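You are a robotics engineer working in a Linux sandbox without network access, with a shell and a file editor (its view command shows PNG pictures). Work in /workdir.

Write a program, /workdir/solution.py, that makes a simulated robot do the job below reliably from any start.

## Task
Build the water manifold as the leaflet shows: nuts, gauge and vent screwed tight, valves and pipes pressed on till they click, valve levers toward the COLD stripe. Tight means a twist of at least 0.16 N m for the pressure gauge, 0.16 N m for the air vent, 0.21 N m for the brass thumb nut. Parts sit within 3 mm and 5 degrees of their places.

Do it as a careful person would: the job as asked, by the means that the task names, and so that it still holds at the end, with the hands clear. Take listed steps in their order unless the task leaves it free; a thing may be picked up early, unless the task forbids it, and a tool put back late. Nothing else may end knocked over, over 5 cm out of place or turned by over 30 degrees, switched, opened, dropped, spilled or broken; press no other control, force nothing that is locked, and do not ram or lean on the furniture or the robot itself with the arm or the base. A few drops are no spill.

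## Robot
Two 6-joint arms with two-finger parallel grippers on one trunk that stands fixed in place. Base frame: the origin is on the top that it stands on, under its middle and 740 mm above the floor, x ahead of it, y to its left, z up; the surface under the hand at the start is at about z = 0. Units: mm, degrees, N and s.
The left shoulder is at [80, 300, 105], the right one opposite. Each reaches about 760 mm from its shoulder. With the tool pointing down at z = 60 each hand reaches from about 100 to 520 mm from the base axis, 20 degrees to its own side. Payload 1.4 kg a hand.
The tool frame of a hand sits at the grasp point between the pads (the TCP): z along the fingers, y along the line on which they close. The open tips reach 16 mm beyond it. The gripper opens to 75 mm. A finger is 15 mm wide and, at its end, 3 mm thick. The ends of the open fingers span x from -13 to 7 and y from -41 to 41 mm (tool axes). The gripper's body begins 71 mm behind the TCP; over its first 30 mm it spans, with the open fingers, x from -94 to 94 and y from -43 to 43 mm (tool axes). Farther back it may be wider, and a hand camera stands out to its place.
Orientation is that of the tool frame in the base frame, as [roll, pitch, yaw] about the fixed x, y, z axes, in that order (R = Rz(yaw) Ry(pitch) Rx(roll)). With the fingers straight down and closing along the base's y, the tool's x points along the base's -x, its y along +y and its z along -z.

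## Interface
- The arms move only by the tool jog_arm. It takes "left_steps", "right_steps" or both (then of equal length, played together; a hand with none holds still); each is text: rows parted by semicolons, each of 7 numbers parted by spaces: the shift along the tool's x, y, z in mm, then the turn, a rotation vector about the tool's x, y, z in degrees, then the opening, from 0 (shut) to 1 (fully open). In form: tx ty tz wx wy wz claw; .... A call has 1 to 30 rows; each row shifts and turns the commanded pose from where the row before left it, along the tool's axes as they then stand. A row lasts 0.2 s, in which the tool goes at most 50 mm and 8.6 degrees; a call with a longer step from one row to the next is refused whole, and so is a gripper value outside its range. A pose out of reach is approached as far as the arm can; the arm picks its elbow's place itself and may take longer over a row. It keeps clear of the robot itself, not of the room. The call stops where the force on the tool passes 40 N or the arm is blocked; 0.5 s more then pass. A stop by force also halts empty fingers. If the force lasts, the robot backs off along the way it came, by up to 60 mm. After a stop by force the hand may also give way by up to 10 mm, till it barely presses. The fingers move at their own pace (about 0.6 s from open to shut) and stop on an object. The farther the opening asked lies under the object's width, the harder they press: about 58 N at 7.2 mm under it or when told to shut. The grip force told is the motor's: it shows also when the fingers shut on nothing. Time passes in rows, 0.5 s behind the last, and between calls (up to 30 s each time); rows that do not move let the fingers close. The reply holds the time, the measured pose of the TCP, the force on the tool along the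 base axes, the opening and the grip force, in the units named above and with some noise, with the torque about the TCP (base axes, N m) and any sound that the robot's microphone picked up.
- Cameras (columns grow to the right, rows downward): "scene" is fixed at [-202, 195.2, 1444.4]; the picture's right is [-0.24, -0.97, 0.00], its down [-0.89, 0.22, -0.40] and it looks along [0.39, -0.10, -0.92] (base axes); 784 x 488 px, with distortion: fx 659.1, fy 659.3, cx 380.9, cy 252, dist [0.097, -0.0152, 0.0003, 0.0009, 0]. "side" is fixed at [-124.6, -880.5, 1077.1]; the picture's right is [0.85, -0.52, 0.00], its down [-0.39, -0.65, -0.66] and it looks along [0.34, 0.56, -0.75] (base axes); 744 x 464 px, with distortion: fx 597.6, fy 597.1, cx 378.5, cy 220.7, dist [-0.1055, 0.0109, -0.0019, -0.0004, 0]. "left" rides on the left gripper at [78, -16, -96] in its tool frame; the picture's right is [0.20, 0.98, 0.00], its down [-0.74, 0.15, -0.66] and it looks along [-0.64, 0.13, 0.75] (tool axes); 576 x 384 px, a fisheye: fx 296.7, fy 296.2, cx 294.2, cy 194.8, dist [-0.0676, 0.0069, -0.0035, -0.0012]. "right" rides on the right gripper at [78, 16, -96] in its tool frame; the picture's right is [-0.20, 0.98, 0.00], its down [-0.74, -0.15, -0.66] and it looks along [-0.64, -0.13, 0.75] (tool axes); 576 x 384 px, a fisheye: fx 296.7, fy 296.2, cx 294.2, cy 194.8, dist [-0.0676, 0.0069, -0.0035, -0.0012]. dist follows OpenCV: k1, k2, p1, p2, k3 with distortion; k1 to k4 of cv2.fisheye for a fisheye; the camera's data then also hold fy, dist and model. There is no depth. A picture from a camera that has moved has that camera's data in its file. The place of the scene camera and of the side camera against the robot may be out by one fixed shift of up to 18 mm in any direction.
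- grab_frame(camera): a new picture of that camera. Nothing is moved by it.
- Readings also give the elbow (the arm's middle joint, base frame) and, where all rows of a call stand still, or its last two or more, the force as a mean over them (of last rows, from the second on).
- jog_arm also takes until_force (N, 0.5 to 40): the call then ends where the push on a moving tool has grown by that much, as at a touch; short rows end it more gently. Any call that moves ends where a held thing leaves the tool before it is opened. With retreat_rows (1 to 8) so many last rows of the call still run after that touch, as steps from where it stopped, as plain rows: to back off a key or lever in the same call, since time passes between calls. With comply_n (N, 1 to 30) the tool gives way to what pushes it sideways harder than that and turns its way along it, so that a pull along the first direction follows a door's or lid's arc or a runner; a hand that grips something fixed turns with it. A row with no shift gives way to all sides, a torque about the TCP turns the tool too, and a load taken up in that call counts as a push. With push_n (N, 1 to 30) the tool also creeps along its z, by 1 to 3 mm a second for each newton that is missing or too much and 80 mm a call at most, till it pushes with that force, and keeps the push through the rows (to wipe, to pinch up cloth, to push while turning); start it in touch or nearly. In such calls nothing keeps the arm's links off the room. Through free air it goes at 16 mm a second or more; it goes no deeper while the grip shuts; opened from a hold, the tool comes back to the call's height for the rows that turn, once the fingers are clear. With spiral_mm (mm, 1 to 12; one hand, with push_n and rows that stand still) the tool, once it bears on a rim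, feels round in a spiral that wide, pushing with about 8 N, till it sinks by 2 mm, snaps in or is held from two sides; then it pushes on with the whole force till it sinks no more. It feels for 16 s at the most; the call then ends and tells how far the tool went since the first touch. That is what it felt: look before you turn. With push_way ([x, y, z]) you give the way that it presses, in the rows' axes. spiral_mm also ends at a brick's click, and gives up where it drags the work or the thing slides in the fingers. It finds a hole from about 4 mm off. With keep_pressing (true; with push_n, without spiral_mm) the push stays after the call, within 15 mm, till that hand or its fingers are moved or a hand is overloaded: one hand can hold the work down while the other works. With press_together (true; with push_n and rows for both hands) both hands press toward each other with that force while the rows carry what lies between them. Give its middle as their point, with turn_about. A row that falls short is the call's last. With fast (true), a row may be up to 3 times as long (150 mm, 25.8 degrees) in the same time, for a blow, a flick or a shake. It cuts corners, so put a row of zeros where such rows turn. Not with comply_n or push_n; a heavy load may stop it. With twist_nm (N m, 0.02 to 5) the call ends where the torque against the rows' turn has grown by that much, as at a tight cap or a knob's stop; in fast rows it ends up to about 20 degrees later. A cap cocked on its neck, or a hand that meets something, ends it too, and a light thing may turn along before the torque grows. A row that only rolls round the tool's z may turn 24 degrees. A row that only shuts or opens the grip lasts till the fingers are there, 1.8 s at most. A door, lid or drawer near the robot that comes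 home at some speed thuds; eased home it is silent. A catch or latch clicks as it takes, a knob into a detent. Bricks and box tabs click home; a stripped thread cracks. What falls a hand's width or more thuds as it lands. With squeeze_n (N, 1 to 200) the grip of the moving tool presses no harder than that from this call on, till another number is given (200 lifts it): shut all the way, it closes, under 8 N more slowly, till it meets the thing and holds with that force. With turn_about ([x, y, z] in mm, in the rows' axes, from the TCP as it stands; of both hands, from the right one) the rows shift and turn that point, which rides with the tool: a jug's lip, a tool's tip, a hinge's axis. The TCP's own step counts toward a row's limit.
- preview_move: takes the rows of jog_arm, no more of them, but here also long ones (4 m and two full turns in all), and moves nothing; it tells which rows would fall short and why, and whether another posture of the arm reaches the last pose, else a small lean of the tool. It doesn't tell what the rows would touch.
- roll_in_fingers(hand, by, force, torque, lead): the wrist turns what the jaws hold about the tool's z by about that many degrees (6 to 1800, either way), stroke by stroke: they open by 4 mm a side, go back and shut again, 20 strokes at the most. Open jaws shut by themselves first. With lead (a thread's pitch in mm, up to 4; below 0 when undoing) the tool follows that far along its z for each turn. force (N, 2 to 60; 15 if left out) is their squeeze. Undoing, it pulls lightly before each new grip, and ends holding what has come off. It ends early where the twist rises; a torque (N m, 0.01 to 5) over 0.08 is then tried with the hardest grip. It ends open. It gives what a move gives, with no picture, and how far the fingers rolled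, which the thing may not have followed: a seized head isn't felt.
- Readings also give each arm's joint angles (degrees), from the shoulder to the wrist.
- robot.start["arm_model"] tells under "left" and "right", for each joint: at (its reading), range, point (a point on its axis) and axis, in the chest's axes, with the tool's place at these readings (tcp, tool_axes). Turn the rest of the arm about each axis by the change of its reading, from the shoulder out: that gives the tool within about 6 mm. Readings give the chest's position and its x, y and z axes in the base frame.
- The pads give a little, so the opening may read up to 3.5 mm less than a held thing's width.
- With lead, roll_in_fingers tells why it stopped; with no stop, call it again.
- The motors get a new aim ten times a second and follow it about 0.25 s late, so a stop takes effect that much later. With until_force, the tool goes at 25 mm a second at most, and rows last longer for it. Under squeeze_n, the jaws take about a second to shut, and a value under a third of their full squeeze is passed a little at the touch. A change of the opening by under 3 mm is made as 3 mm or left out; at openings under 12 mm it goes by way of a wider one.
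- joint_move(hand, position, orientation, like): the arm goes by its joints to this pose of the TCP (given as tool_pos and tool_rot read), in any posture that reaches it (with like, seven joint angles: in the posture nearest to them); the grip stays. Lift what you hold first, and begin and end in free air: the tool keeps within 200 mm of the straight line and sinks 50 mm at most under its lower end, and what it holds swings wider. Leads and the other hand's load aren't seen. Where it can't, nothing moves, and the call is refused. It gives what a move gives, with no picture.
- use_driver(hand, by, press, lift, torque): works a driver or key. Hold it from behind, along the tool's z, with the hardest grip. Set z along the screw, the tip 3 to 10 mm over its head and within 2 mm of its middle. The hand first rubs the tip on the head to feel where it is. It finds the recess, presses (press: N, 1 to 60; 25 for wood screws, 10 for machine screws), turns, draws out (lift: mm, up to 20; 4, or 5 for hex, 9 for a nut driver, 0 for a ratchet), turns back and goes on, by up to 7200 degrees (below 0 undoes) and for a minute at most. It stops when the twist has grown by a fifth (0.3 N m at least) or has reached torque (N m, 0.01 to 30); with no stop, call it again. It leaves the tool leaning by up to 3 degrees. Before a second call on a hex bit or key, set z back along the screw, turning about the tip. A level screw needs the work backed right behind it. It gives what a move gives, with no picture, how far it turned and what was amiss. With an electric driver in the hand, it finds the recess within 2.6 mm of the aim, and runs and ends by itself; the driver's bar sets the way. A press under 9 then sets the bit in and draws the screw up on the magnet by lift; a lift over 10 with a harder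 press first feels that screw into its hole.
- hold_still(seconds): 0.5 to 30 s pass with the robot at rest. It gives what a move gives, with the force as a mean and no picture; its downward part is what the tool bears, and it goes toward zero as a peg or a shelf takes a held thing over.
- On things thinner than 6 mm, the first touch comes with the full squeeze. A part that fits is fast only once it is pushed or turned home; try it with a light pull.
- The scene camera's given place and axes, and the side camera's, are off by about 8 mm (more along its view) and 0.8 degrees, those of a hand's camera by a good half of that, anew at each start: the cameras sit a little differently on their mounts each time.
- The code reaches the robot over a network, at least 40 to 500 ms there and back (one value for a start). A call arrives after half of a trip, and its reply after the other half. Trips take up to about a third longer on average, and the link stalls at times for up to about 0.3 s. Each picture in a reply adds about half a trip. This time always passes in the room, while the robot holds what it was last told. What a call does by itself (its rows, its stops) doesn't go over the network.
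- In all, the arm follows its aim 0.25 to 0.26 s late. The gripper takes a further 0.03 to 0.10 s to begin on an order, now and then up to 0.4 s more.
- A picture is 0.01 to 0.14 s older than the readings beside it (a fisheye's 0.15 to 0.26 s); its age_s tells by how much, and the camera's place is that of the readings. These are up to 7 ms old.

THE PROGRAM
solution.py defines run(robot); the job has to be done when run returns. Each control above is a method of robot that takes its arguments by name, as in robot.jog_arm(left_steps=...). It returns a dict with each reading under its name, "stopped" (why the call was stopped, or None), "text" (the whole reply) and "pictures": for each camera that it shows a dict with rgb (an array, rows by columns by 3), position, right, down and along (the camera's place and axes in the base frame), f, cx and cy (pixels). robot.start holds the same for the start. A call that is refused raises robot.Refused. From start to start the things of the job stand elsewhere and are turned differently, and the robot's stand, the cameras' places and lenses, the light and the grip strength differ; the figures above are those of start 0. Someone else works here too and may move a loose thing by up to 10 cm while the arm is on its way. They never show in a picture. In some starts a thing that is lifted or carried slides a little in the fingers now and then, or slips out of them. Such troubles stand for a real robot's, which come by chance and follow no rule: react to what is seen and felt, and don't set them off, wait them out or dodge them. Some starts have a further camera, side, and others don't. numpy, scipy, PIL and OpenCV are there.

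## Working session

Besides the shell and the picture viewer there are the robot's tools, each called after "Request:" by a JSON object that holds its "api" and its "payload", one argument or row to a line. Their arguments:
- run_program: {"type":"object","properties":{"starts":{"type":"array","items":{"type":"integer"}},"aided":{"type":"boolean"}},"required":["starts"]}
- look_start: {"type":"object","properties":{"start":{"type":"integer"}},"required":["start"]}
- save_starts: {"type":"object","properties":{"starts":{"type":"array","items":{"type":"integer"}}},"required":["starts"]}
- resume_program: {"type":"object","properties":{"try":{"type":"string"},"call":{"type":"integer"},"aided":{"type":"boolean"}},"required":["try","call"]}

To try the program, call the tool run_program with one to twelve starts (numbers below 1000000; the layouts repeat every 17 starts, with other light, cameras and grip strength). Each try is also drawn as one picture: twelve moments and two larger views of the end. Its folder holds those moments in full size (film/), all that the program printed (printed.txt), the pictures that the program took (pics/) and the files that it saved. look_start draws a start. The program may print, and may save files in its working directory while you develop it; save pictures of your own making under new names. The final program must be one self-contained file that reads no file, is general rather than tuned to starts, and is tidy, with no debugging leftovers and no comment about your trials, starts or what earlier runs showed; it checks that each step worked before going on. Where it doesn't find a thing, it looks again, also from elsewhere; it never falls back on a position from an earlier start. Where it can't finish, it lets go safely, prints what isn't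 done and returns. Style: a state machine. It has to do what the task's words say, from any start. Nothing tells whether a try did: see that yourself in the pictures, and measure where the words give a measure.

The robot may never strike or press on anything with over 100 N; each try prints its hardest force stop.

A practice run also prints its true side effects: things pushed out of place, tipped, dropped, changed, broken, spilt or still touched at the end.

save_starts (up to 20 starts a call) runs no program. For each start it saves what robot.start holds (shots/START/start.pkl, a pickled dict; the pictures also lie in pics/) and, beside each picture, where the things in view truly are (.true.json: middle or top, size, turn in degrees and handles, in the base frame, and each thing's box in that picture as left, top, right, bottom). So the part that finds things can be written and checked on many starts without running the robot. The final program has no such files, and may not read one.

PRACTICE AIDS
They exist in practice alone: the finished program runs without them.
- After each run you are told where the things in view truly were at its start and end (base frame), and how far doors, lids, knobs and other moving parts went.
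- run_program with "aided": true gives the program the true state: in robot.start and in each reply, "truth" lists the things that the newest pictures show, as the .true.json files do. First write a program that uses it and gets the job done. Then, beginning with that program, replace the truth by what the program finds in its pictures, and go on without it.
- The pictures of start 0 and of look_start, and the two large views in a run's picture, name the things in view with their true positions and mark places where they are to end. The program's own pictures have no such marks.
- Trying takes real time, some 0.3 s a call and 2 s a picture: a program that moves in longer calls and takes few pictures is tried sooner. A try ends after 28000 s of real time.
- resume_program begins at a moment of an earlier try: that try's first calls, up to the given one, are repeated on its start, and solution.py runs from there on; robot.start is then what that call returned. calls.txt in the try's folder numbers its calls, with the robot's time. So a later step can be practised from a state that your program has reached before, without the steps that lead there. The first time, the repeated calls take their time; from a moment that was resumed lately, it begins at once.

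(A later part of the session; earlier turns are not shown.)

```bash
cd /workdir; cat src/07_recognition.py src/08_bench.py
```

```text
# ------------------------------------------------------------------------------- recognition

SPIRAL = np.arange(1500) + 0.5
TUMBLES = turn("z", 222.49 * SPIRAL) @ turn("y", np.degrees(np.arccos(1 - SPIRAL / 750))) @ turn("z", 149.12 * SPIRAL)
NUDGES = np.array([twist([0, 0, 0, *nudge]) for nudge in grid(*[(-7, 0, 7)] * 3)])


def square(size):
    return np.ones((size, size), np.uint8)


def shoulder_range(places):
    return np.minimum(*(norm(places[..., :2] - shoulder(side)[:2]) for side in SIDE.values()))


def in_workspace(places):
    return (places[..., 0] > 20) & (shoulder_range(places) < 740) & (shoulder_range(places) > 80)


class Evidence:
    """For each colour, how much each pixel of a view speaks for or against a part being there."""

    def __init__(self, view):
        chances = view.chances.copy()
        brass = cv2.add(view.chances[..., BRASS], view.chances[..., COPPER] // 2)
        chances[..., BRASS] = cv2.morphologyEx(brass, cv2.MORPH_CLOSE, square(5))
        chances[..., RED:COPPER] = cv2.dilate(chances[..., RED:COPPER], square(3))
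        chances = chances / np.float32(255)
        self.view, self.wood = view, chances[..., WOOD]
        self.votes = 1.4 * chances - 0.4 - 0.6 * self.wood[..., None] * (1 - chances)
        self.votes[..., GREY] += 0.5 * self.wood + 0.3 * chances[..., BLACK]
        shade = sigmoid((view.tone[2] - 0.7 - np.log(view.rgb[..., 1] + np.float32(4))) / 0.1)
        self.votes[..., BLACK] = np.maximum(self.votes[..., BLACK], 1.2 * shade * self.wood - 1)
        self.open = view.inside(np.moveaxis(np.indices(self.wood.shape)[::-1], 0, -1), 1)
        self.hide(~self.open | view.mask(view.cover, 4))
        self.uncovered, self.raw_votes = self.open.copy(), self.votes.copy()

    def hide(self, mask):
        self.open &= ~mask
        self.votes[mask] = 0

    def show(self, mask):
        """Counts pixels again whose known bodies are in fact covered by a part."""
        mask = mask & self.uncovered
        self.open |= mask
        self.votes[mask] = self.raw_votes[mask]

    def explain(self, bodies):
        """Sets aside the colours of known bodies, but not those of what may lie on them."""
        mask = self.view.mask(bodies, 2)
        self.open &= ~mask
        self.votes[mask] = self.votes[mask].clip(0)
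        for colour in range(GREY, COPPER + 1):
            own = [([solid for solid in solids if solid.colour == colour], T) for solids, T in bodies]
            self.votes[self.view.mask(own, 3), colour] = 0

    def seeds(self, colour, reach):
        """Pixel places spread over the patches of one colour that lie on the table within reach."""
        patch = (self.votes[..., colour] > 0.2).astype(np.uint8)
        if colour in (BLACK, GREY):
            patch = cv2.morphologyEx(cv2.morphologyEx(patch, cv2.MORPH_CLOSE, square(3)), cv2.MORPH_OPEN, square(3))
        _, labels, stats, centres = cv2.connectedComponentsWithStats(patch)
        sizes = norm(self.view.on_level(centres, 15.0) - self.view.eye) / self.view.focal[0]
        found = []
        for k in np.flatnonzero(stats[1:, 4] * sizes[1:] ** 2 > (80 if colour in NAMES else 150)) + 1:
            pixels = np.argwhere(labels == k)[:, ::-1].astype(np.float32)
            count = int(len(pixels) * sizes[k] ** 2 / 900)
            found.append(centres[k])
            if 1 < count < min(9, len(pixels)):
                cv2.setRNGSeed(0)
                found += list(cv2.kmeans(pixels, count, None, (3, 8, 1.0), 1, cv2.KMEANS_PP_CENTERS)[2])
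        found = np.array(found, float).reshape(-1, 2)
        places = self.view.on_level(found, 15.0)
        return found[(self.view.rays(found)[:, 2] < -0.3) & in_workspace(places)
                     & (norm(places - self.view.eye) < reach)]

    def weigh(self, kind, poses, offsets=np.zeros((1, 2)), most=220):
        """For each pose and each shift in the picture: the area that speaks for it, shows, and faces us."""
        step = slice(None, None, max(1, len(kind.skin.points) // most))
        skin, view = kind.skin, self.view
        points = apply(poses, skin.points[step])
        facing = (skin.normals[step] @ np.swapaxes(poses[:, :3, :3], 1, 2) * unit(view.eye - points)).sum(-1)
        weights = np.maximum(facing, 0) * skin.areas[step] * step.step
        if kind.radius < 50:
            ways = (apply(inv(poses), [view.eye])[:, 0] - kind.middle) @ Skin.WAYS.T
            weights *= np.array([skin.exposed(int(way))[step] for way in ways.argmax(1)])
        uv = (view.project(points)[:, None] + offsets[:, None] + 0.5).astype(np.int32)
        rows, columns = np.clip(uv[..., 1], 0, len(self.open) - 1), np.clip(uv[..., 0], 0, self.open.shape[1] - 1)
        votes = (self.votes[rows, columns, skin.colours[step]] * weights[:, None]).sum(-1)
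        return votes, (self.open[rows, columns] * weights[:, None]).sum(-1), weights.sum(-1)

    def guess(self, kind, seed, mark, rest):
        """The best pose of one rest that puts a mark near a seed, its votes, and their share of its area."""
        upright = abs(rest[2, 2]) > 0.99
        yaws = np.arange(0, 1 if kind.round and upright else 180 if kind is CLAMP else 360, kind.yaw_step)
        poses = turn("z", yaws) @ rest
        marks = apply(poses, [mark])[:, 0]
        place = self.view.on_level(seed, marks[0, 2])
        poses[:, :3, 3] += place - marks
        stride = 5.0 * self.view.focal[0] / norm(place - self.view.eye)
        for steps in ((-1, 0, 1), (-1.8, -1.2, -0.6, 0, 0.6, 1.2, 1.8)):
            offsets = grid(steps, steps) * stride
            votes, shown, whole = self.weigh(kind, poses, offsets)
            poses, (i, j) = poses[np.argsort(-votes.max(1))[:3]], np.unravel_index(votes.argmax(), votes.shape)
        moved = self.view.on_level(seed + offsets[j], place[2]) - place
        return shift(*moved) @ poses[0], votes[i, j], votes[i, j] / max(shown[i, j], 0.6 * whole[i])

    def tumbled(self, kind, seed, mark, heights):
        """The likeliest poses with a mark near a seed of a part that has fallen on or against other things."""
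        places = self.view.on_level(seed, np.arange(5.0, 90, 6))
        stride = 5.0 * self.view.focal[0] / norm(places[3] - self.view.eye)
        turns, hull = TUMBLES, thinned(kind.hull, 13) - mark
        for steps in ((-1.2, 0, 1.2), (-1.8, -1.2, -0.6, 0, 0.6, 1.2, 1.8)):
            points, offsets = apply(turns, hull)[:, None] + places[:, None], grid(steps, steps) * stride
            lowest = places[((points[..., 2] - heights[cells(points[..., :2])]).min(-1) > -4).argmax(1)]
            poses = shift(*lowest.T) @ turns @ shift(*np.negative(mark))
            votes = self.weigh(kind, poses, offsets, 110)[0]
            order = np.argsort(-votes.max(1))
            turns = (NUDGES[:, None] @ turns[order[:12]]).reshape(-1, 4, 4)
        found = []
        for k in order[:80]:
            T = shift(*(self.view.on_level(seed + offsets[votes[k].argmax()], lowest[k, 2]) - lowest[k])) @ poses[k]
            if len(found) < 4 and all(norm((T - other @ kind.likenesses)[:, :3, :3]).max(1).min() > 0.3
                                      for other in found):
                found.append(T)
        return found

    def on_wood(self, kind, T):
        """Whether a thing is ringed by the table, which the pictures on the leaflet are not."""
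        around = self.view.project(ring(kind.radius + 12, 0, 36, apply(T, kind.middle)))
        known = self.view.inside(around) & (sample(self.open.astype(np.uint8), around[None])[0] > 0)
        return known.sum() < 10 or sample(self.wood, around[None])[0, known].mean() > 0.3


class Sighting:
    """A part's fitted pose in a view, and how well the colours there bear it out."""

    def __init__(self, evidence, kind, found):
        self.kind, self.fit, self.pose = kind, found, found.pose
        self.centre = apply(found.pose, kind.middle)
        self.support, shown, whole = (float(x.flat[0]) for x in evidence.weigh(kind, found.pose[None], most=600))
        self.visible, self.share = shown / whole, self.support / max(shown, 0.5 * whole)
        nearness = min(1.0, (240 / norm(self.centre - evidence.view.eye)) ** 0.7)
        self.refuted = self.visible > 0.6 and self.share < 0.15 - 1.2 * (1 - nearness)
        self.quality = found.score * np.clip(self.share / 0.55, 0, 1) * min(1.0, 0.3 + self.visible) * nearness

    @property
    def worth(self):
        return self.support * self.fit.score ** 2

    @property
    def clear(self):
        return self.share > 0.38 and self.fit.score > 0.45

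    def confirms(self, part):
        """Whether this is a known part for sure. One that has just been set down needs less to show for it."""
        distance = norm(self.centre - part.centre)
        if part.handled and distance < 7:
            return self.share > 0.38 and self.fit.score > 0.36
        return self.share > 0.42 and self.fit.score > 0.6 and (part.kind is not CLAMP or distance < 7)


def examine(evidence, kind, T, others=(), reaches=(10, 6, 3, 2)):
    """Fits a loose part's outline from a rough pose."""
    height, lean = (5.0, 8.0) if kind in (CLAMP, VENT, GAUGE) or not kind.resting(T)[1] else (2.5, 3.0)
    prior = belief(T, (25, 25, height), (lean, lean, 15))
    return Sighting(evidence, kind, fit(evidence.view, kind.solids, T, prior, others, reaches))


def fit_plate(view, solids, T):
    """Fits the plate, with what is on it, from a pose that may be a few centimetres off."""
    poses, offsets = T @ turn("z", np.arange(-8, 9, 2.0)), grid(*[np.arange(-48, 49, 4.0)] * 2)
    votes = Evidence(view).weigh(PLATE, poses, offsets, 300)[0]
    i, j = np.unravel_index(votes.argmax(), votes.shape)
    T = shift(*(view.on_level(view.project(T[:3, 3]) + offsets[j], T[2, 3]) - T[:3, 3])) @ poses[i]
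    return fit(view, solids, T, belief(T, 30, 6), reaches=(25, 14, 8, 5, 3, 2, 2))


def recognise(evidence, kinds, others=(), reach=2500.0, fallen=(), heights=None):
    """All parts of these kinds that a view shows, the clearest first. They are hidden in the evidence.

    Parts of the fallen kinds may lie anyhow on these heights, but are rather taken to lie as usual.
    """
    tried, sightings, view = [], [], evidence.view
    for colour in sorted({colour for kind in kinds for colour, _ in kind.marks}):
        marks = [(kind, mark) for kind in kinds for c, mark in kind.marks if c == colour]
        for seed in evidence.seeds(colour, reach):
            guesses = [(kind, *evidence.guess(kind, seed, mark, rest)) for kind, mark in marks for rest in kind.rests]
            starts = [(*g[:2], 1.0) for g in sorted((g for g in guesses if g[3] > 0.25), key=lambda g: -g[2])[:3]]
            if norm(view.on_level(seed, 15.0) - view.eye) < 420:
                starts += [(kind, T, 0.85) for kind, mark in marks if kind in fallen
                           for T in evidence.tumbled(kind, seed, mark, heights)]
            for kind, T, credit in starts:
                if not any(kind is other and max(gap(T, pose)) < 6 for other, pose in tried):
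                    tried.append((kind, T))
                    sightings.append((credit, examine(evidence, kind, T, others, (8, 5, 3, 2))))
    found = []
    for _, sighting in sorted(sightings, key=lambda each: -each[0] * each[1].worth):
        sighting = Sighting(evidence, sighting.kind, sighting.fit)
        if sighting.clear and evidence.on_wood(sighting.kind, sighting.pose):
            found.append(sighting)
            evidence.hide(view.mask([(sighting.kind.solids, sighting.pose)], 2))
    return found


def spot_plate(views):
    """The plate's rough pose from the view that shows it best, or None."""
    found = [sighting for view in views for sighting in recognise(Evidence(view), [PLATE])]
    return levelled(max(found, key=lambda sighting: sighting.worth).pose) if found else None


# --------------------------------------------------------------------- what is on the table

CHART_STEP = 4
CHART = np.dstack([map_places()[::CHART_STEP, ::CHART_STEP], np.zeros(np.array(MAP_SHAPE) // CHART_STEP)])
OWN_SPACE = (CHART[..., 0] < 440) & (np.abs(CHART[..., 1]) < 390)
SURE = 0.45
LOOK_NOISE = np.diag([0.8, 0.8, 0.8, 0.4, 0.4, 0.4]) ** 2


def merged(*estimates):
    """The pose and the information that several pairs of pose and information come to."""
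    base = estimates[0][0]
    total = sum(information for _, information in estimates)
    pull = sum(information @ untwist(inv(base) @ T) for T, information in estimates)
    return base @ twist(np.linalg.solve(total + 1e-3 * np.eye(6), pull)), total


@dataclass(eq=False)
class Part:
    """A loose part, and what the looks since it last moved have told about its pose.

    Where the last look had it sunk into the table, it is the arm that is off by as much. A bar's
    backing is how much more of its outline has been seen this way round than end for end.
    """
    kind: Kind
    pose: np.ndarray
    quality: float = 0.0
    hole: tuple = None
    failures: int = 0
    sunk: float = 0.0
    backing: float = 0.0
    handled: bool = False
    information: np.ndarray = field(default_factory=lambda: np.zeros((6, 6)))

    @property
    def centre(self):
        return apply(self.pose, self.kind.middle)

    @property
    def body(self):
        return self.kind.solids, self.pose

    def askew(self, skew):
        """The pose to which fingers that come a little askew, by this rotation vector, turn the part."""
        pose = turned_about(self.centre, skew) @ self.pose
        lowest = [apply(T, self.kind.hull)[:, 2].min() for T in (self.pose, pose)]
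        return shift(z=0.6 * (lowest[0] - lowest[1])) @ pose

    def move(self, pose, quality):
        self.pose, self.quality, self.sunk, self.information = pose, quality, 0.0, np.zeros((6, 6))

    def turn_by(self, symmetry):
        """Describes the same place of the part in another of its equal frames."""
        R = np.kron(np.eye(2), symmetry[:3, :3])
        R[:3, 3:] = np.radians(np.cross(symmetry[:3, 3], symmetry[:3, :3].T).T)
        self.pose, self.information = self.pose @ symmetry, R.T @ self.information @ R

    def turn_toward(self, pose, frames):
        poses = self.pose @ frames
        turns = [gap(T, pose)[1] for T in poses] + 2 * angle_between(poses[:, :3, 2], pose[:3, 2])
        self.turn_by(frames[turns.argmin()])

    def update(self, sighting):
        kind, pose, told = self.kind, sighting.pose, sighting.fit.information
        estimates = [(pose, told @ np.linalg.inv(np.eye(6) + LOOK_NOISE @ told) + belief(pose, 30, 15))]
        distance, angle = gap(self.pose, pose)
        if distance < 7 and angle < 14:
            estimates.append((self.pose, 0.3 * self.information))
        else:
            self.quality = 0.0
        pose, self.information = merged(*estimates)
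        rest, level = kind.resting(pose)
        if level:
            pose = merged((pose, self.information), (rest, belief(rest, (1e3, 1e3, 1.5), (0.3, 0.3, 1e3))))[0]
        self.sunk = max(0.0, -apply(pose, kind.hull)[:, 2].min())
        self.pose, self.quality = shift(z=self.sunk) @ pose, max(self.quality, sighting.quality)

    def clashes_with(self, other):
        """Whether this part and another one, or a sighting, claim the same room."""
        if CLAMP in (self.kind, other.kind) and NUT in (self.kind, other.kind):
            return False
        mine = apply(self.pose, self.kind.middle + 0.6 * (self.kind.hull - self.kind.middle))
        theirs = apply(other.pose, other.kind.middle + 0.6 * (other.kind.hull - other.kind.middle))
        return norm(mine[:, None] - theirs).min() < 5


@dataclass(frozen=True)
class Joint:
    """How a part goes onto its seat. Heights are those of its foot above the seat.

    Out of line it first touches at the height entry; within the radius play it slips on. Led to the
    height probe, it is felt to be on if it gets below the height caught. A part that is laid is
    pushed by its bias along the plate's x, so that clamps stay off the coloured bands of the bars.
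    A thread takes so many degrees and so much travel, and is then tried with a twist well over tight.
    """
    way: str
    entry: float
    probe: float
    caught: float
    play: float
    twist: float = 0.0
    degrees: float = 1.0
    travel: float = 0.0
    bias: float = 0.0


@dataclass(eq=False)
class Step:
    """One part of the leaflet. It is placed once the part is on its seat, and done once it is fast."""
    panel: int
    kind: Kind
    seat: np.ndarray
    joint: Joint
    carrier: "Step" = None
    placed: bool = False
    fast: bool = False
    done: bool = False
    failures: int = 0
    fastenings: int = 0
    turned: float = 0.0
    skew: float = 0.0

    @property
    def flaw(self):
        """What the part has still to become, if anything."""
        return "fitted" if not self.placed else "fast" if not self.fast else "straight" * int(abs(self.skew) > 5)

    @property
    def rise(self):
        """How high the part still stands above its seat, by the turns that it has had."""
        return 0.0 if self.fast else self.joint.travel * max(1 - self.turned / self.joint.degrees, 0.0)

    def solids(self):
        return [solid.placed(self.seat) for solid in self.kind.solids]


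def leaflet():
    rows, ends = ((RED, BAR_Y), (BLUE, -BAR_Y)), (-SADDLE_X, SADDLE_X)
    bars = {colour: Step(2, BARS[colour], shift(0, y, 13.7), Joint("lay", 27, 11, 19.5, 2.0, bias=0.6))
            for colour, y in rows}
    clamps = [Step(3, CLAMP, shift(x, 0, 41.8), Joint("lay", 25, 11, 16.5, 1.3, bias=2.5 * np.sign(x))) for x in ends]
    nuts = [Step(4, NUT, shift(x, 0, 53.8), Joint("screw", 13, 4, 8.2, 1.3, 0.36, 2190, 7.4)) for x in ends]
    nipple = Joint("screw", 11.5, 1, 8.6, 1.8, 0.4, 1068, 4.4)
    fittings = [Step(5, kind, shift(NIPPLE_X, y, 48), nipple, bars[colour])
                for kind, (colour, y) in zip((VENT, GAUGE), rows)]
    valves = [Step(6 + (colour == BLUE), VALVES[colour], shift(x, y, 48), Joint("press", 19.5, 7, 13.5, 2.5),
                   bars[colour]) for colour, y in rows for x in STUB_XS]
    pipes = [Step(8, PIPES[valve.kind.solids[1].colour], shift(z=35) @ valve.seat, Joint("press", 21, 8, 13.5, 1.5),
                  valve) for valve in valves]
    return [*bars.values(), *clamps, *nuts, *fittings, *valves, *pipes]


class Chart:
    """Where the table has been seen to be bare, where it is blocked, and where a look may be worthwhile."""

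    def __init__(self):
        self.seen, self.wood, self.ridges = np.zeros((3, *CHART.shape[:2]))
        self.stood_on = np.zeros(CHART.shape[:2], bool)
        self.interest = 1.0 * in_workspace(CHART)

    def note(self, view, bodies, weight=1.0):
        uv = view.project(CHART)
        shows = view.inside(uv, 8) & (sample(view.mask(bodies + view.cover, 5).astype(np.uint8), uv) == 0)
        trust = weight * shows * (unit(view.eye - CHART)[..., 2] - 0.35).clip(0)
        mm = view.focal[0] / max(view.eye[2], 250)
        light = np.log(cv2.GaussianBlur(view.rgb[..., 1].astype(np.float32), (0, 0), 1.8 * mm) + 4)
        grooves = cv2.morphologyEx(light, cv2.MORPH_BLACKHAT, square(2 * round(7 * mm) + 1))
        self.seen += trust
        self.wood += trust * (view.colours(uv)[..., WOOD] > 0.5)
        self.ridges += trust * sample(cv2.GaussianBlur(np.minimum(grooves, 0.4), (0, 0), 5.5 * mm), uv)
        self.interest *= 1 - 0.9 * shows * sight_value(view.eye, CHART)

    def mark(self, bodies):
        """Notes that what hides the table here is no wall, and forgets what has been taken for the table."""
        fresh = (grown(height_map(bodies), 20)[::CHART_STEP, ::CHART_STEP] > 0) & ~self.stood_on
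        self.seen[fresh] = self.wood[fresh] = self.ridges[fresh] = 0
        self.stood_on |= fresh

    def bare(self, speckled=False):
        """Where there is nothing but table. Specks and thin lines on it are mostly grain or shadow."""
        known = self.stood_on | (self.seen > 0)
        rough = ((self.wood < 0.6 * self.seen) | (self.ridges > 0.07 * self.seen)).astype(np.uint8)
        if speckled:
            rough &= cv2.dilate(cv2.morphologyEx(rough, cv2.MORPH_OPEN, square(3)), square(5))
        return known & (rough == 0)

    def blocked(self):
        """The leaflet, the walls and any other wide stretch that is not seen to be table."""
        other = (~OWN_SPACE & ~self.stood_on & (self.wood <= 0.6 * self.seen)).astype(np.uint8)
        return cv2.morphologyEx(cv2.morphologyEx(other, cv2.MORPH_CLOSE, square(3)), cv2.MORPH_OPEN, square(7)) > 0

    def walls(self):
        """Heights of what blocks the table. They rise away from the robot, as a leaning leaflet does."""
        blocked = self.blocked()
        total = np.cumsum(blocked, 0)
        run = total - np.maximum.accumulate(np.where(blocked, 0, total), 0)
        heights = np.where(blocked, 40 + 1.7 * run * CHART_STEP * CELL, 0)
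        return np.kron(heights, np.ones((CHART_STEP, CHART_STEP))).astype(np.float32)

    def wonder(self, place, radius):
        """Makes a look round a place worthwhile."""
        self.interest = np.maximum(self.interest, np.exp(-norm(CHART[..., :2] - place[:2]) / radius))


class Bench:
    """The plate with what has been built on it, the rack and the loose parts."""

    def __init__(self):
        self.plate, self.rack, self.loose, self.steps = None, None, [], leaflet()
        self.chart, self.dropped, self.mishaps = Chart(), set(), []

    def assembly(self, without=()):
        """The solids of the plate and of all that is on it, in the plate's frame."""
        return PLATE.solids + [solid for step in self.steps if step.placed and step not in without
                               for solid in step.solids]

    def built(self, without=()):
        return [] if self.plate is None else [(self.assembly(without), self.plate)]

    def bodies(self, without=()):
        rack = [] if self.rack is None else [(RACK_WOOD, self.rack)]
        return self.built(without) + rack + [part.body for part in self.loose if part not in without]

    def heights(self, without=()):
        """The height map of all but some loose parts or a step."""
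        return np.maximum(height_map(self.bodies(without)), self.chart.walls())

    def parts(self, kind):
        return [part for part in self.loose if part.kind is kind]

    def lacking(self, kind, quality=0.0):
        """How many more parts of a kind are needed than have been seen that well."""
        return (sum(step.kind is kind and not step.placed for step in self.steps)
                - sum(part.quality >= quality for part in self.parts(kind)))

    def lose(self, part):
        self.loose.remove(part)
        self.chart.wonder(part.centre, 110)

    def drop(self, kind, place):
        self.dropped.add(kind)
        self.chart.wonder(place, 130)

    def on_plate(self, part):
        return (np.abs(apply(inv(self.plate), part.centre)[:2]) < (185, 95)).all()

    def absorb(self, view, reach):
        """Brings the known parts within reach of a view up to date, adds new ones, and returns both."""
        self.dropped = {kind for kind in self.dropped if self.lacking(kind, SURE) > 0}
        evidence = Evidence(view)
        if self.dropped or any(self.on_plate(part) and not part.hole for part in self.loose):
            evidence.explain(self.built())
        else:
            evidence.hide(view.mask(self.built(), 3))
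        seen, doubted = self.find_rack(evidence, reach), {}
        for part in sorted((part for part in self.loose if not part.hole), key=lambda part: -part.kind.radius):
            if self.on_plate(part):
                evidence.show(view.mask([part.body], 2))
            sighting = Sighting(evidence, part.kind, Fit(part.pose, None))
            if sighting.visible > 0.3 and norm(part.centre - view.eye) < reach + part.kind.radius:
                sighting = examine(evidence, part.kind, part.pose, self.bodies([part]))
                if not sighting.confirms(part):
                    doubted[part] = sighting
                    continue
                part.update(sighting)
                seen.append(part)
            evidence.hide(view.mask([part.body], 3))
        others = self.built() + [part.body for part in seen]
        needed = [step.kind for step in self.steps if not step.placed]
        pipes = [kind for kind in PIPES.values() if kind in self.dropped or kind in (part.kind for part in doubted)]
        odd = [part for part in doubted if part.failures or part.handled and not part.kind.resting(part.pose)[1]]
        fallen = (self.dropped | {part.kind for part in odd}) - set(BARS.values())
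        ground = -grown(-height_map(self.bodies(doubted)), 5) if fallen else None
        for kinds in (BARS.values(), SMALL_KINDS + pipes):
            wanted = [kind for kind in kinds if kind in needed]
            for sighting in recognise(evidence, wanted, others, reach, fallen, ground):
                seen += self.admit(sighting, doubted)
        for part, sighting in doubted.items():
            if part in self.loose and part not in seen:
                if sighting.refuted:
                    self.lose(part)
                elif sighting.clear and sighting.quality > 0.6 * part.quality:
                    part.update(sighting)
                    seen.append(part)
        seen = [part for part in seen if part in self.loose]
        for part in seen:
            if part.kind in BARS.values():
                self.find_inlet(evidence, part)
        self.chart.mark(self.bodies([part for part in self.loose if part.quality < SURE and not part.hole]))
        self.chart.note(view, self.bodies())
        return seen

    def admit(self, sighting, doubted):
        """Takes in a newly recognised part, unless one that has been seen better is in its place."""
        rivals = [part for part in self.loose if part.clashes_with(sighting)]
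        if any(part.quality > 1.2 * sighting.quality and not (part in doubted and doubted[part].refuted)
               for part in rivals):
            return []
        if any(step.placed and Part(step.kind, self.plate @ step.seat).clashes_with(sighting) for step in self.steps):
            return []
        strays = [part for part, doubt in doubted.items()
                  if part.handled and doubt.refuted and norm(part.centre - sighting.centre) < 120]
        known = [part for part in rivals + strays if part.kind is sighting.kind]
        part = known[0] if known else Part(sighting.kind, sighting.pose)
        self.loose = [other for other in self.loose if other not in (*rivals, part)] + [part]
        doubted.pop(part, None)
        before = part.pose
        part.move(sighting.pose, 0.0)
        part.update(sighting)
        if part.handled or part.backing:
            part.turn_toward(before, part.kind.likenesses)
        return [part]

    def find_inlet(self, evidence, bar):
        """Weighs one more look at which end of a bar is its inlet."""
        kept, flipped = (examine(evidence, bar.kind, T, self.bodies([bar]), (5, 3, 2)).fit
                         for T in bar.pose @ bar.kind.likenesses)
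        bar.backing += kept.score * kept.count - flipped.score * flipped.count
        if bar.backing < 0:
            bar.turn_by(bar.kind.over)
            bar.backing *= -1

    def find_top(self, part):
        """Settles which side is the top of a clamp, nut or pipe, which look the same either way up.

        A clamp that is found on its edge has tipped off its nearest neighbour, with its top away from that.
        """
        top, ways = part.pose[:3, 2], [other.centre - part.centre for other in self.loose if other is not part]
        tipped = part.kind is CLAMP and not part.handled and abs(top[2]) < 0.5 and ways
        if part.kind in (CLAMP, NUT, *PIPES.values()) and (top @ min(ways, key=norm) > 0 if tipped else top[2] < -0.5):
            part.turn_by(part.kind.over)

    def find_rack(self, evidence, reach):
        """Places the rack by the pipes that are still in it, and returns these if they are seen."""
        racked = [part for part in self.loose if part.hole]
        holes = RACK_HOLES if self.rack is None else tuple(sorted(part.hole for part in racked))
        if not holes:
            return []
        kind, view, sighting = rack_kind(holes), evidence.view, None
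        others = self.built() + [part.body for part in self.loose if not part.hole]
        if self.rack is not None:
            sighting = Sighting(evidence, kind, Fit(self.rack, None))
            if sighting.visible > 0.4 and norm(self.rack[:3, 3] - view.eye) < reach + 80:
                prior = belief(self.rack, (15, 15, 2), (0.5, 0.5, 2))
                sighting = Sighting(evidence, kind, fit(view, kind.solids, self.rack, prior, others, (10, 6, 3, 2)))
            elif racked[0].quality > 0:
                evidence.hide(view.mask([part.body for part in racked], 4))
                return []
        if sighting is None or sighting.fit.count == 0 or sighting.share < 0.2:
            if sighting is not None and sighting.fit.count and sighting.refuted and racked[0].quality > 0:
                self.chart.wonder(self.rack[:3, 3], 110)
                for part in racked:
                    part.quality = 0.0
            sighting = next((found for found in recognise(evidence, [kind], others, reach + 80)
                             if found.visible > 0.9), None)
        if sighting is None or not sighting.clear:
            return []
        if self.rack is None:
            racked = [Part(PIPES[hole[0]], sighting.pose, hole=hole) for hole in holes]
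            self.loose += racked
        self.rack = levelled(sighting.pose)
        for part in racked:
            part.move(self.rack @ shift(*part.hole[1:], 8), max(sighting.quality, SURE))
            part.sunk = -sighting.pose[2, 3]
        evidence.hide(view.mask([part.body for part in racked], 3))
        return racked
```

```bash
cd /workdir; cat exp/lab.py exp/drop.py exp/quiet.py; cat tools/lg.py; cat tools/t92.py tools/t91.py; cat tools/all.sh
```

```text
import pickle, os, re, traceback, resource
np.set_printoptions(precision=1,suppress=True,linewidth=200)
NOW=[0.0]; TRUTH=[None]; PICS=[0]; JOB=[None]
def say(*a):
    with open('say.txt','a') as f: f.write(f'[{NOW[0]:.0f}] '+' '.join(map(str,a))+'\n')
def put(name,e):
    with open(name+'.pkl','ab') as f: pickle.dump(e,f)
def remark(r): return [l for l in (r.get('text') or '').split('\n') if l and not l.startswith(('left_','right_','chest','time_s')) and 'joints allow' not in l]
def startno():
    m=re.search(r'start(\d+)',os.getcwd()); return int(m.group(1)) if m else int(os.environ.get('START',0))
def after(cls,name):
    def deco(f):
        old=getattr(cls,name)
        def new(s,*a,**k):
            r=old(s,*a,**k); f(s,r,*a,**k); return r
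        setattr(cls,name,new)
    return deco
def r1(x): return np.round(np.asarray(x,float),1).tolist()
def caller():
    return [f.name for f in traceback.extract_stack()[:-2] if f.name not in ('new','run','<module>','play','steer','wrapped','logged')][-5:]
@after(Hand,'note')
def _(s,_r,reply):
    NOW[0]=reply['time_s']; rm=remark(reply)
    put('trace',dict(hand=s.name,aim=s.aim,q=s.q,tool=s.tool,opening=s.opening,r={k[len(s.name)+1:]:v for k,v in reply.items() if k.startswith(s.name)},t=NOW[0],text=rm,stopped=reply['stopped'],by=caller()))
    if reply['stopped'] or any('heard' in l for l in rm): say('   !',caller()[-3:],' | '.join(rm)[:160])
LAST=[None]
def flush():
    if LAST[0] is not None: put('log',LAST[0]); LAST[0]=None
def picture(s):
    if not s.rested: s.play([s.aim])
    g=s.robot.grab_frame(camera=s.name); p=g['pictures'][s.name]; TRUTH[0]=g.get('truth') or TRUTH[0]; flush(); PICS[0]+=1; B=JOB[0].bench; h=JOB[0].crew.hold
    LAST[0]=dict(n=PICS[0],tag=' '.join(caller()[-3:]),hand=s.name,pic=p,q=s.q,slack=s.slack,width=s.width,truth=TRUTH[0],tool=s.tool,mount=s.mount,tone=s.tone,t=NOW[0],bodies=[],
        chart=np.array([B.chart.seen,B.chart.wood,B.chart.ridges,B.chart.stood_on],np.float16),errors=JOB[0].calibration and JOB[0].calibration.state,plate=B.plate,rack=B.rack,loose=[(x.kind.name,x.pose,x.quality,x.hole) for x in B.loose],steps=[(x.placed,x.fast,x.turned) for x in B.steps],hold=h and (h.part.kind.name,h.grasp,h.score),step=JOB[0].step and B.steps.index(JOB[0].step))
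    return p
Hand.picture=picture
KINDS=[PLATE,CLAMP,NUT,GAUGE,VENT,*BARS.values(),*VALVES.values(),*PIPES.values()]
_fit=fit; FITS=[]
def fit(view,solids,T,*a,**k):
    f=_fit(view,solids,T,*a,**k); name=next((k.name for k in KINDS if k.solids is solids),'assembly'); FITS.append((name,round(f.score,2),f.count)); del FITS[:-4]
    if LAST[0] and view.rgb is LAST[0]['pic']['rgb']: LAST[0]['bodies'].append((name,f.pose,f.score,f.count))
    return f
def logged(name):
    old=getattr(Job,name)
    def wrapped(s):
        c=time.process_time(); JOB[0]=s
        if name not in ('choose','search'): say(name.upper(),(f'{s.bench.steps.index(s.step)}:{s.step.kind.name}' if s.step else ''),(r1(s.part.centre),round(float(s.part.quality),2)) if s.part and name in ('pick','inspect') else '')
        try: return old(s)
        except Exception as e:
            say('  ##',type(e).__name__,e,'' if isinstance(e,Setback) else traceback.format_exc()); raise
        finally:
            if time.process_time()-c>8 and not os.environ.get('START'): say('   cpu',round(time.process_time()-c))
    setattr(Job,name,wrapped)
for _s in State:
    if _s is not State.END: logged(_s.name.lower())
@after(Calibration,'update')
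def _(s,r,hand,q,slack,view,found):
    if not r or found.score<.75: say('   calib',hand.name,r,round(found.score,2))
@after(Job,'chart_anew')
def _(s,r): say('   plate',r1(s.calibration.state[24:]),'errors',r1(s.calibration.state[:24])); stock(s.bench)
def stock(B): say('   stock',', '.join(f'{p.kind.name} {p.centre.round().astype(int).tolist()} {p.quality:.2f}' for p in B.loose if not p.hole),'| rack',B.rack is not None)
@after(Job,'search')
def _(s,r):
    say('SEARCH',s.crew.busy.name,'lacking',[k.name for k in KINDS[1:] if s.bench.lacking(k,SURE)>0],'->',r.name)
    if r is not State.CHOOSE or not any(s.bench.lacking(k,SURE)>0 for k in KINDS[1:]): stock(s.bench)
@after(Route,'pick')
def _(s,r,busy):
    if r: t=s.part.askew(r[1])@r[2]@s.kind.grips[r[3]]; say('   route',r[0].name,'grip',r[3],'skew'*int(r[1].any()) and r1(r[1]),'tilt',round(tilt_of(t)),'finish',round(min(s.finish[r[0]][r[3]],999)),'onward',round(min(s.onward[r[0]][r[3]],999)))
@after(Route,'put')
def _(s,r,*a,**k):
    if r[0] is not None: say('   stop at',r1(r[0][0][:3,3]))
_feel=Crew.feel
def feel(s,view):
    g=s.hold.grasp; _feel(s,view); m=s.hold.part.kind.middle; say(f'   #{PICS[0]} feel {s.hold.score:.2f}',r1(apply(s.hold.grasp,m)-apply(g,m)),r1(untwist(s.hold.grasp@inv(g))[3:]))
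Crew.feel=feel
@after(Crew,'take')
def _(s,r,hand,part,*a): say(f'   #{PICS[0]} took q{part.quality:.2f}',r1(part.centre),'width',hand.width,'F',r1(hand.reading('wrist_force')))
@after(Fitter,'sight_seat')
def _(s,r,view,step): say(f'   #{PICS[0]} seat',FITS[-2 if step.carrier else -1:],r1(untwist(inv(s.bench.plate@step.seat)@r)))
@after(Fitter,'see_placed')
def _(s,r,step):
    say(f'   placed? fit {r[0].fit.score:.2f} n{r[0].fit.count} share {r[0].share:.2f} vis {r[0].visible:.2f}',r1(r[1]),'turned',round(step.turned),'fast',step.fast)
    if TRUTH[0]:
        P=[t for t in TRUTH[0] if 'backplate' in t['name']]; ts=[t for t in TRUTH[0] if step.kind.name.split()[-1] in t['name']]
        if P and ts:
            c=apply(s.bench.plate@step.seat,step.kind.middle); t=min(ts,key=lambda t:norm(c-t['centre'])); T=shift(*P[0]['centre'][:2])@turn('z',P[0]['yaw'])
            say('   truth',t['name'],r1(apply(inv(T),t['centre'])),round(wrap(t['yaw']-P[0]['yaw'])),t['tilt'],t['foot_top_z'],'plate',P[0]['centre'][:2],P[0]['yaw'])
@after(Groping,'missed')
def _(s,r,offset):
    c=JOB[0].crew; say('   peck',r1(FOOT[0]),'tilt',round(tilt_of(c.hold.hand.tool)),'F',r1(c.hold.hand.reading('wrist_force')))
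FOOT=[None]
@after(Fitter,'foot')
def _(s,r,seat): FOOT[0]=r
@after(Fitter,'lay')
def _(s,r,step,seat): say('   laid',r,r1(FOOT[0]))
@after(Hand,'exert')
def _(s,r,forces,point,**k): say('   exert',round(-forces[-1][2]),'tool',r1(s.tool[:3,3]),'F',r1(s.reading('wrist_force')))
@after(Fitter,'press')
def _(s,r,step,seat): say('   pressed',step.fast,r1(s.foot(seat)))
@after(Fitter,'thumb')
def _(s,r,step): say('   thumbed',step.fast)
@after(Fitter,'screw_on')
def _(s,r,step,seat): say('   screwed on',s.hold.span,r1(s.foot(seat)))
@after(Fitter,'best_strokes')
def _(s,r,step): say('   strokes',r[0].name,'tilt',round(tilt_of(r[1])),'span',r[3])
@after(Hand,'sweep')
def _(s,r,tools,push=0,**k):
    if push: say('   stroke lag',round(wrap(heading(s.tool[:3,1])-heading(tools[-1][:3,1])),1),'off',r1((s.tool-tools[-1])[:3,3]),'w',s.width,'turned',round(JOB[0].step.turned),'M',s.reading('moment')[2],k,(r or '')[:60])
@after(Hand,'anchor')
def _(s,r): say('   anchor',s.adrift)
@after(Job,'finish')
def _(s,r): flush(); say('END cpu',round(time.process_time()),'MB',resource.getrusage(0).ru_maxrss//1024,'pics',PICS[0])
@after(Crew,'drag')
def _(s,r,hand,part,tools): say('   dragged',len(tools),r1(part.centre))

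MOST_ROBOT_SECONDS=float(os.environ.get('LIMIT',1150))
RNG=np.random.default_rng(startno()); LEFT={}; KEEP=set(); CUT=[False]; YAW={}
def programme(B):
    S=B.steps; v=startno()%4
    order=[[(8,2,1),(11,2,1),(9,2,1),(12,2,1),(10,2,1)],
           [(6,2,0),(7,2,0),(11,2,1),(8,2,1),(12,2,1)],
           [(2,2,0),(4,2,0),(9,2,1),(12,2,1),(8,2,1)],
           [(12,1,1),(18,2,1),(10,2,1),(11,2,1),(8,2,1)]][v]
    for s in S[2:]: s.panel=99
    for k,(i,n,keep) in enumerate(order):
        S[i].panel=3+k; LEFT[S[i]]=n
        if keep: KEEP.add(S[i])
        if S[i].kind in VALVES.values(): YAW[S[i]]=RNG.choice([20,-30,8,-14,42,-21,0,30])
_choose=Job.choose
def choose(s):
    if not LEFT: programme(s.bench)
    if all(x.done for x in s.bench.steps if x.panel<99): return State.FINISH
    return _choose(s)
Job.choose=choose
_play=Hand.play
def play(s,poses,rest=False,**o):
    if CUT[0] and o.get('fast') and s is JOB[0].crew.hold.hand:
        CUT[0]=False; k=max(1,int(len(poses)*RNG.uniform(0.35,0.9)))
        _play(s,poses[:k],**o); h=JOB[0].crew.hold
        s.opening=min(75,h.width+14); _play(s,poses[k:k+2] or [s.aim],**o); say('   DROP',h.part.kind.name,r1(h.pose[:3,3])); s.set_opening(0)
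        raise Setback('dropped on purpose')
    return _play(s,poses,rest,**o)
Hand.play=play
_enter=Job.enter
def enter(s):
    st=s.step
    if LEFT.get(st,0)>0:
        LEFT[st]-=1; CUT[0]=True; s.setbacks=0
    elif st in LEFT and st not in KEEP:
        s.misses=MOST_MISSES; s.put_away(); s.crew.let_go(); st.done=True; s.part=None; s.setbacks=s.searches=s.picks=s.drags=0
        return State.CHOOSE
    if YAW.get(st):
        old=s.crew.sight_seat; s.crew.sight_seat=lambda v,x: old(v,x)@turn('z',YAW[st]); say('   yaw error',YAW[st])
    try: return _enter(s)
    finally:
        CUT[0]=False; s.crew.__dict__.pop('sight_seat',None)
Job.enter=enter
def truth_near(kind,c):
    ts=[t for t in TRUTH[0] or [] if kind.name.split()[-1] in t['name']]
    if not ts: return None
    t=min(ts,key=lambda t:norm(c-t['centre'])); return t['name'],r1(np.array(t['centre'])-c),t['yaw'],t['tilt']
@after(Bench,'admit')
def _(s,r,sg,doubted):
    if r and JOB[0].crew.floor<=KNOWN_FLOOR: say(f'   #{PICS[0]} admit',sg.kind.name,r1(sg.centre),f'q{sg.quality:.2f} fit {sg.fit.score:.2f} share {sg.share:.2f} tilt',round(angle_between(sg.pose[:3,2],UP)),'rest',bool(sg.kind.resting(sg.pose)[1]),'truth',truth_near(sg.kind,sg.centre))
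print=say
from tr import *
import os
KINDS={k.name:k for k in [PLATE,CLAMP,NUT,GAUGE,VENT,*BARS.values(),*VALVES.values(),*PIPES.values()]}
def folder(n): return f'/workdir/off/{n}' if isinstance(n,int) else glob.glob(f'/workdir/runs/{n}')[0]
def each(n,f='log'):
    with open(folder(n)+f'/{f}.pkl','rb') as fh:
        while True:
            try: yield pickle.load(fh)
            except EOFError: return
def entry(n,k): return next(e for e in each(n) if e['n']==k)
def at(n,t): return [e for e in each(n) if e['t']<=t+.5][-1]
class Rb: pass
def crew_of(e,layout=0,walls=None):
    r=Rb(); r.start=start(layout%17); C=Fitter(r); B=C.bench; B.plate,B.rack=e['plate'],e['rack']; C.floor=48.
    B.loose=[Part(KINDS[k],T,q,h) for k,T,q,h in e['loose']]
    for s,x in zip(B.steps,e['steps']): s.placed,s.fast,s.turned=x
    if e.get('chart') is not None: B.chart.seen,B.chart.wood,B.chart.ridges,B.chart.stood_on=[np.asarray(x,float) for x in e['chart'][:3]]+[e['chart'][3]>0]
    for h in C.hands:
        h.q=PARKED
        if e.get('errors') is not None: h.arm=Arm(h.side,e['errors'][12*(h.side<0):][:12])
        if h.name==e['hand']: h.q,h.slack,h.mount,h.tone,C.busy=e['q'],e['slack'],e['mount'],e['tone'],h; h.reply=dict(h.reply); h.reply[h.name+'_grip_width']=e['width']
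    return C
def shown(e,s=1.5,crop=None,extra=(),only=None):
    v=vw(e); C=crew_of(e); last={}
    for name,T,sc,cnt in e['bodies']:
        if sc>.3 and (only is None or name in only): last[name,tuple((T[:2,3]/25).round())]=(KINDS[name].solids if name in KINDS else C.bench.assembly(),T)
    return over(v,list(last.values())+list(extra),s,crop)
def topmap(C,marks=()):
    H=C.bench.heights(); im=cv2.applyColorMap(np.clip(H*2.5,0,255).astype(np.uint8),cv2.COLORMAP_TURBO)[...,::-1].copy(); im[H<1]=np.where(np.kron(C.bench.chart.bare(),np.ones((4,4)))[H<1,None],200,120)
    for p in [shoulder(1),shoulder(-1),*marks]: r,c=cells(np.asarray(p)[:2]); cv2.circle(im,(int(c),int(r)),4,(255,0,255),2)
    return im[::-1,::-1]
from lg import *
import re,pickle
cases=[]
for n in range(300,312):
    run=f'020_start{n}'; L=open(folder(run)+'/say.txt').read().split('\n'); want=[]
    for i,l in enumerate(L):
        if 'no way to grip' in l or 'did not get hold' in l:
            p=next(x for x in L[i::-1] if re.match(r'\[\d+\] PICK',x)); t=float(l[1:l.index(']')]); c=np.array(eval(re.search(r'\((\[.*?\])',p).group(1))); want.append((t,c,'way' in l))
    if not want: continue
    E=[{k:v for k,v in e.items() if k not in ('pic',)} for e in each(run)]
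    got=[]
    for t,c,way in want:
        e=next((e for e in E if e['t']>t-.6 and any(norm(apply(T,KINDS[k].middle)-c)<.3 for k,T,q,h in e['loose'])),None)
        if e is None or any(norm(c-g)<20 for g in got): continue
        got.append(c); i=int(np.argmin([norm(apply(T,KINDS[k].middle)-c) for k,T,q,h in e['loose']]))
        tr=min(e['truth'],key=lambda x:norm(c-x['centre']))
        print(len(cases),n,t,e['n'],e['loose'][i][0],c,'way' if way else 'hold',tr['name'],np.round(tr['centre']-c,1),tr['tilt']); cases.append((n,e,i))
pickle.dump(cases,open('hard.pkl','wb'))
from lg import *
cases=[(300,99,(306,198,23)),(300,125,(306,234,70)),(301,92,(328,-26,24)),(302,114,(242,1,19)),(302,55,(182,127,53)),(303,110,(396,-176,18)),(303,72,(387,-158,8)),(303,132,(241,-17,39)),(306,108,(314,80,17)),(307,71,(301,49,8)),(307,76,(393,-36,7)),(309,144,(441,-477,19)),(311,50,(414,52,8)),(311,97,(367,141,17)),(311,35,(276,86,17)),(308,95,(467,101,17))]
ims=[]
for n,k,c in cases:
    e=entry(f'020_start{n}',k); v=vw(e); u=v.project(np.array(c,float)); d=norm(np.array(c)-v.eye); h=int(75*297/d)
    im=cv2.getRectSubPix(gam(v.rgb),(2*h,2*h),tuple(map(float,u))); ims.append(cv2.resize(im,(300,300),interpolation=cv2.INTER_CUBIC))
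sheet('a',ims,4,1,[f'{n} #{k}' for n,k,c in cases])
#!/bin/bash
# all.sh JOBS FLAG starts...   (runs the program as built with 'lab' only)
j=$1; f=$2; shift 2; cd /workdir/tools; mkdir -p ../off; cat ../src/[0-9]*.py ../exp/lab.py > ../off/prog.py
printf '%s\n' "$@" | xargs -P $j -I{} sh -c "PROG=/workdir/off/prog.py nice -n 19 timeout 3000 python world.py {} $f > ../off/{}.out 2>&1"
```

```bash
cd /workdir; for r in 012 013 014 015 016 017 018 019; do for d in runs/${r}_start*; do f=$d/say.txt; [ -f $f ] && grep -H -E "slipped out|leaves|left the tool|no longer|thud" $f | cut -c1-170 | sed 's#runs/##; s#/say.txt##'; done; done | head -90
```

```text
012_start5:[328] SETBACK the left arm was stopped: stopped in row 15 (left hand): the held thing left the tool; the commanded pose is now the measured one
013_start52:[292]    ! ['pick', 'take', 'glide'] stopped in row 5 (left hand): the held thing left the tool; the commanded pose is now the measured one
013_start52:[319]    ! ['go_above', 'go', 'follow'] stopped in row 7 (left hand): the held thing left the tool; the commanded pose is now the measured one
013_start52:[319]   ## Setback the left arm did not get there: stopped in row 7 (left hand): the held thing left the tool; the commanded pose is now the meas
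013_start52:[319] Setback in state ENTER: the left arm did not get there: stopped in row 7 (left hand): the held thing left the tool; the commanded pose is n
013_start52:[704]    ! ['fasten', 'screw_down', 'sweep'] stopped in row 19 (left hand): the held thing left the tool; the commanded pose is now the measured 
013_start59:[790]    ! ['screw_down', 'withdraw', 'relax'] stopped in row 2 (right hand): the held thing left the tool; the commanded pose is now the measure
013_start59:[811]    ! ['fasten', 'screw_down', 'sweep'] stopped in row 11 (right hand): the held thing left the tool; the commanded pose is now the measured
013_start59:[822]    ! ['fasten', 'screw_down', 'sweep'] stopped in row 25 (right hand): the held thing left the tool; the commanded pose is now the measured
013_start65:[214]    ! ['pick', 'take', 'glide'] stopped in row 6 (left hand): the held thing left the tool; the commanded pose is now the measured one
013_start65:[654]    ! ['fasten', 'screw_down', 'sweep'] stopped in row 19 (right hand): the held thing left the tool; the commanded pose is now the measured
013_start65:[908]    ! ['fasten', 'screw_down', 'sweep'] stopped in row 26 (left hand): the held thing left the tool; the commanded pose is now the measured 
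013_start66:[522]    ! ['fasten', 'screw_down', 'sweep'] stopped in row 19 (right hand): the held thing left the tool; the commanded pose is now the measured
013_start66:[548]    ! ['fasten', 'screw_down', 'sweep'] stopped in row 13 (right hand): the held thing left the tool; the commanded pose is now the measured
013_start66:[576]    ! ['fasten', 'screw_down', 'sweep'] stopped in row 26 (right hand): the held thing left the tool; the commanded pose is now the measured
015_start76:[667]    ! ['go_above', 'go', 'follow'] stops so far: 1 | stopped in row 5 (right hand): the held thing left the tool; the commanded pose is now 
015_start76:[667]   ## Setback the right arm did not get there: stopped in row 5 (right hand): the held thing left the tool; the commanded pose is now the me
015_start76:[667] Setback in state CARRY: the right arm did not get there: stopped in row 5 (right hand): the held thing left the tool; the commanded pose is
015_start76:[668]    ! ['_run_module_as_main', '_run_code', 'recover'] heard: thud | stops so far: 1
015_start80:[1033]    ! ['screw_down', 'probing', 'sweep'] stopped in row 27 (right hand): the held thing left the tool; the commanded pose is now the measur
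015_start80:[1033]    stroke lag 5.0 off [-6.2, 23.0, -3.2] w 0.0 turned 1671 M -0.02 {} stopped in row 27 (right hand): the held thing left the tool
015_start84:[771]    ! ['go_above', 'go', 'follow'] stopped in row 6 (left hand): the held thing left the tool; the commanded pose is now the measured one
015_start84:[771]   ## Setback the left arm did not get there: stopped in row 6 (left hand): the held thing left the tool; the commanded pose is now the meas
015_start84:[771] Setback in state ENTER: the left arm did not get there: stopped in row 6 (left hand): the held thing left the tool; the commanded pose is n
015_start84:[804]    ! ['go_above', 'go', 'follow'] stopped in row 4 (right hand): the held thing left the tool; the commanded pose is now the measured one
015_start84:[804]   ## Setback the right arm did not get there: stopped in row 4 (right hand): the held thing left the tool; the commanded pose is now the me
015_start84:[804] Setback in state CARRY: the right arm did not get there: stopped in row 4 (right hand): the held thing left the tool; the commanded pose is
016_start85:[1181]    ! ['go_above', 'go', 'follow'] stopped in row 4 (left hand): the held thing left the tool; the commanded pose is now the measured one
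016_start85:[1181]   ## Setback the left arm did not get there: stopped in row 4 (left hand): the held thing left the tool; the commanded pose is now the mea
016_start85:[1181] Setback in state ENTER: the left arm did not get there: stopped in row 4 (left hand): the held thing left the tool; the commanded pose is 
016_start90:[843]    ! ['go_above', 'go', 'follow'] stopped in row 18 (right hand): the held thing left the tool; the commanded pose is now the measured one
016_start90:[843]   ## Setback the right arm did not get there: stopped in row 18 (right hand): the held thing left the tool; the commanded pose is now the m
016_start90:[843] Setback in state CARRY: the right arm did not get there: stopped in row 18 (right hand): the held thing left the tool; the commanded pose i
016_start90:[1359]    ! ['go_above', 'go', 'follow'] stopped in row 4 (right hand): the held thing left the tool; the commanded pose is now the measured one
016_start90:[1359]   ## Setback the right arm did not get there: stopped in row 4 (right hand): the held thing left the tool; the commanded pose is now the m
016_start90:[1359] Setback in state CARRY: the right arm did not get there: stopped in row 4 (right hand): the held thing left the tool; the commanded pose i
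016_start96:[1735]    ! ['go_above', 'go', 'follow'] stopped in row 5 (left hand): the held thing left the tool; the commanded pose is now the measured one
016_start96:[1735]   ## Setback the left arm did not get there: stopped in row 5 (left hand): the held thing left the tool; the commanded pose is now the mea
016_start96:[1735] Setback in state ENTER: the left arm did not get there: stopped in row 5 (left hand): the held thing left the tool; the commanded pose is 
018_start128:[1415]    ! ['carry', 'set_down', 'settle'] stopped in row 6 (left hand): the held thing left the tool; the commanded pose is now the measured o
018_start156:[681]    ! ['go_above', 'go', 'follow'] stopped in row 20 (left hand): the held thing left the tool; the commanded pose is now the measured one
018_start156:[681]   ## Setback the left arm did not get there: stopped in row 20 (left hand): the held thing left the tool; the commanded pose is now the me
018_start156:[681] Setback in state CARRY: the left arm did not get there: stopped in row 20 (left hand): the held thing left the tool; the commanded pose is
019_start205:[219]    ! ['go_above', 'go', 'follow'] stopped in row 11 (left hand): the held thing left the tool; the commanded pose is now the measured one
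019_start205:[219]   ## Setback the left arm did not get there: stopped in row 11 (left hand): the held thing left the tool; the commanded pose is now the me
019_start205:[219] Setback in state ENTER: the left arm did not get there: stopped in row 11 (left hand): the held thing left the tool; the commanded pose is
019_start207:[1618]    ! ['go_above', 'go', 'follow'] stopped in row 6 (right hand): the held thing left the tool; the commanded pose is now the measured one
019_start207:[1618]   ## Setback the right arm did not get there: stopped in row 6 (right hand): the held thing left the tool; the commanded pose is now the 
019_start207:[1618] Setback in state ENTER: the right arm did not get there: stopped in row 6 (right hand): the held thing left the tool; the commanded pose 
019_start207:[1829]    ! ['go_above', 'go', 'follow'] stopped in row 14 (right hand): the held thing left the tool; the commanded pose is now the measured on
019_start207:[1829]   ## Setback the right arm did not get there: stopped in row 14 (right hand): the held thing left the tool; the commanded pose is now the
019_start207:[1829] Setback in state CARRY: the right arm did not get there: stopped in row 14 (right hand): the held thing left the tool; the commanded pose
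019_start209:[877]    ! ['go_above', 'go', 'follow'] heard: thud | stopped in row 11 (right hand): the held thing left the tool; the commanded pose is now th
019_start209:[877]   ## Setback the right arm did not get there: stopped in row 11 (right hand): the held thing left the tool; the commanded pose is now the 
019_start209:[877] Setback in state CARRY: the right arm did not get there: stopped in row 11 (right hand): the held thing left the tool; the commanded pose 
019_start210:[1350]    ! ['pick', 'take', 'glide'] stopped in row 5 (right hand): the held thing left the tool; the commanded pose is now the measured one
019_start210:[1730]    ! ['pick', 'take', 'glide'] stops so far: 1, the hardest at 40 N | stopped in row 5 (right hand): the held thing left the tool; the co
019_start215:[1398]    ! ['go_above', 'go', 'follow'] heard: thud | stopped in row 8 (right hand): the held thing left the tool; the commanded pose is now th
019_start215:[1398]   ## Setback the right arm did not get there: stopped in row 8 (right hand): the held thing left the tool; the commanded pose is now the 
019_start215:[1398] Setback in state CARRY: the right arm did not get there: stopped in row 8 (right hand): the held thing left the tool; the commanded pose 
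019_start220:[1426]    ! ['pick', 'take', 'glide'] stopped in row 5 (right hand): the held thing left the tool; the commanded pose is now the measured one
019_start220:[1450]    ! ['go_above', 'go', 'follow'] stopped in row 6 (right hand): the held thing left the tool; the commanded pose is now the measured one
019_start220:[1450]   ## Setback the right arm did not get there: stopped in row 6 (right hand): the held thing left the tool; the commanded pose is now the 
019_start220:[1450] Setback in state CARRY: the right arm did not get there: stopped in row 6 (right hand): the held thing left the tool; the commanded pose 
```

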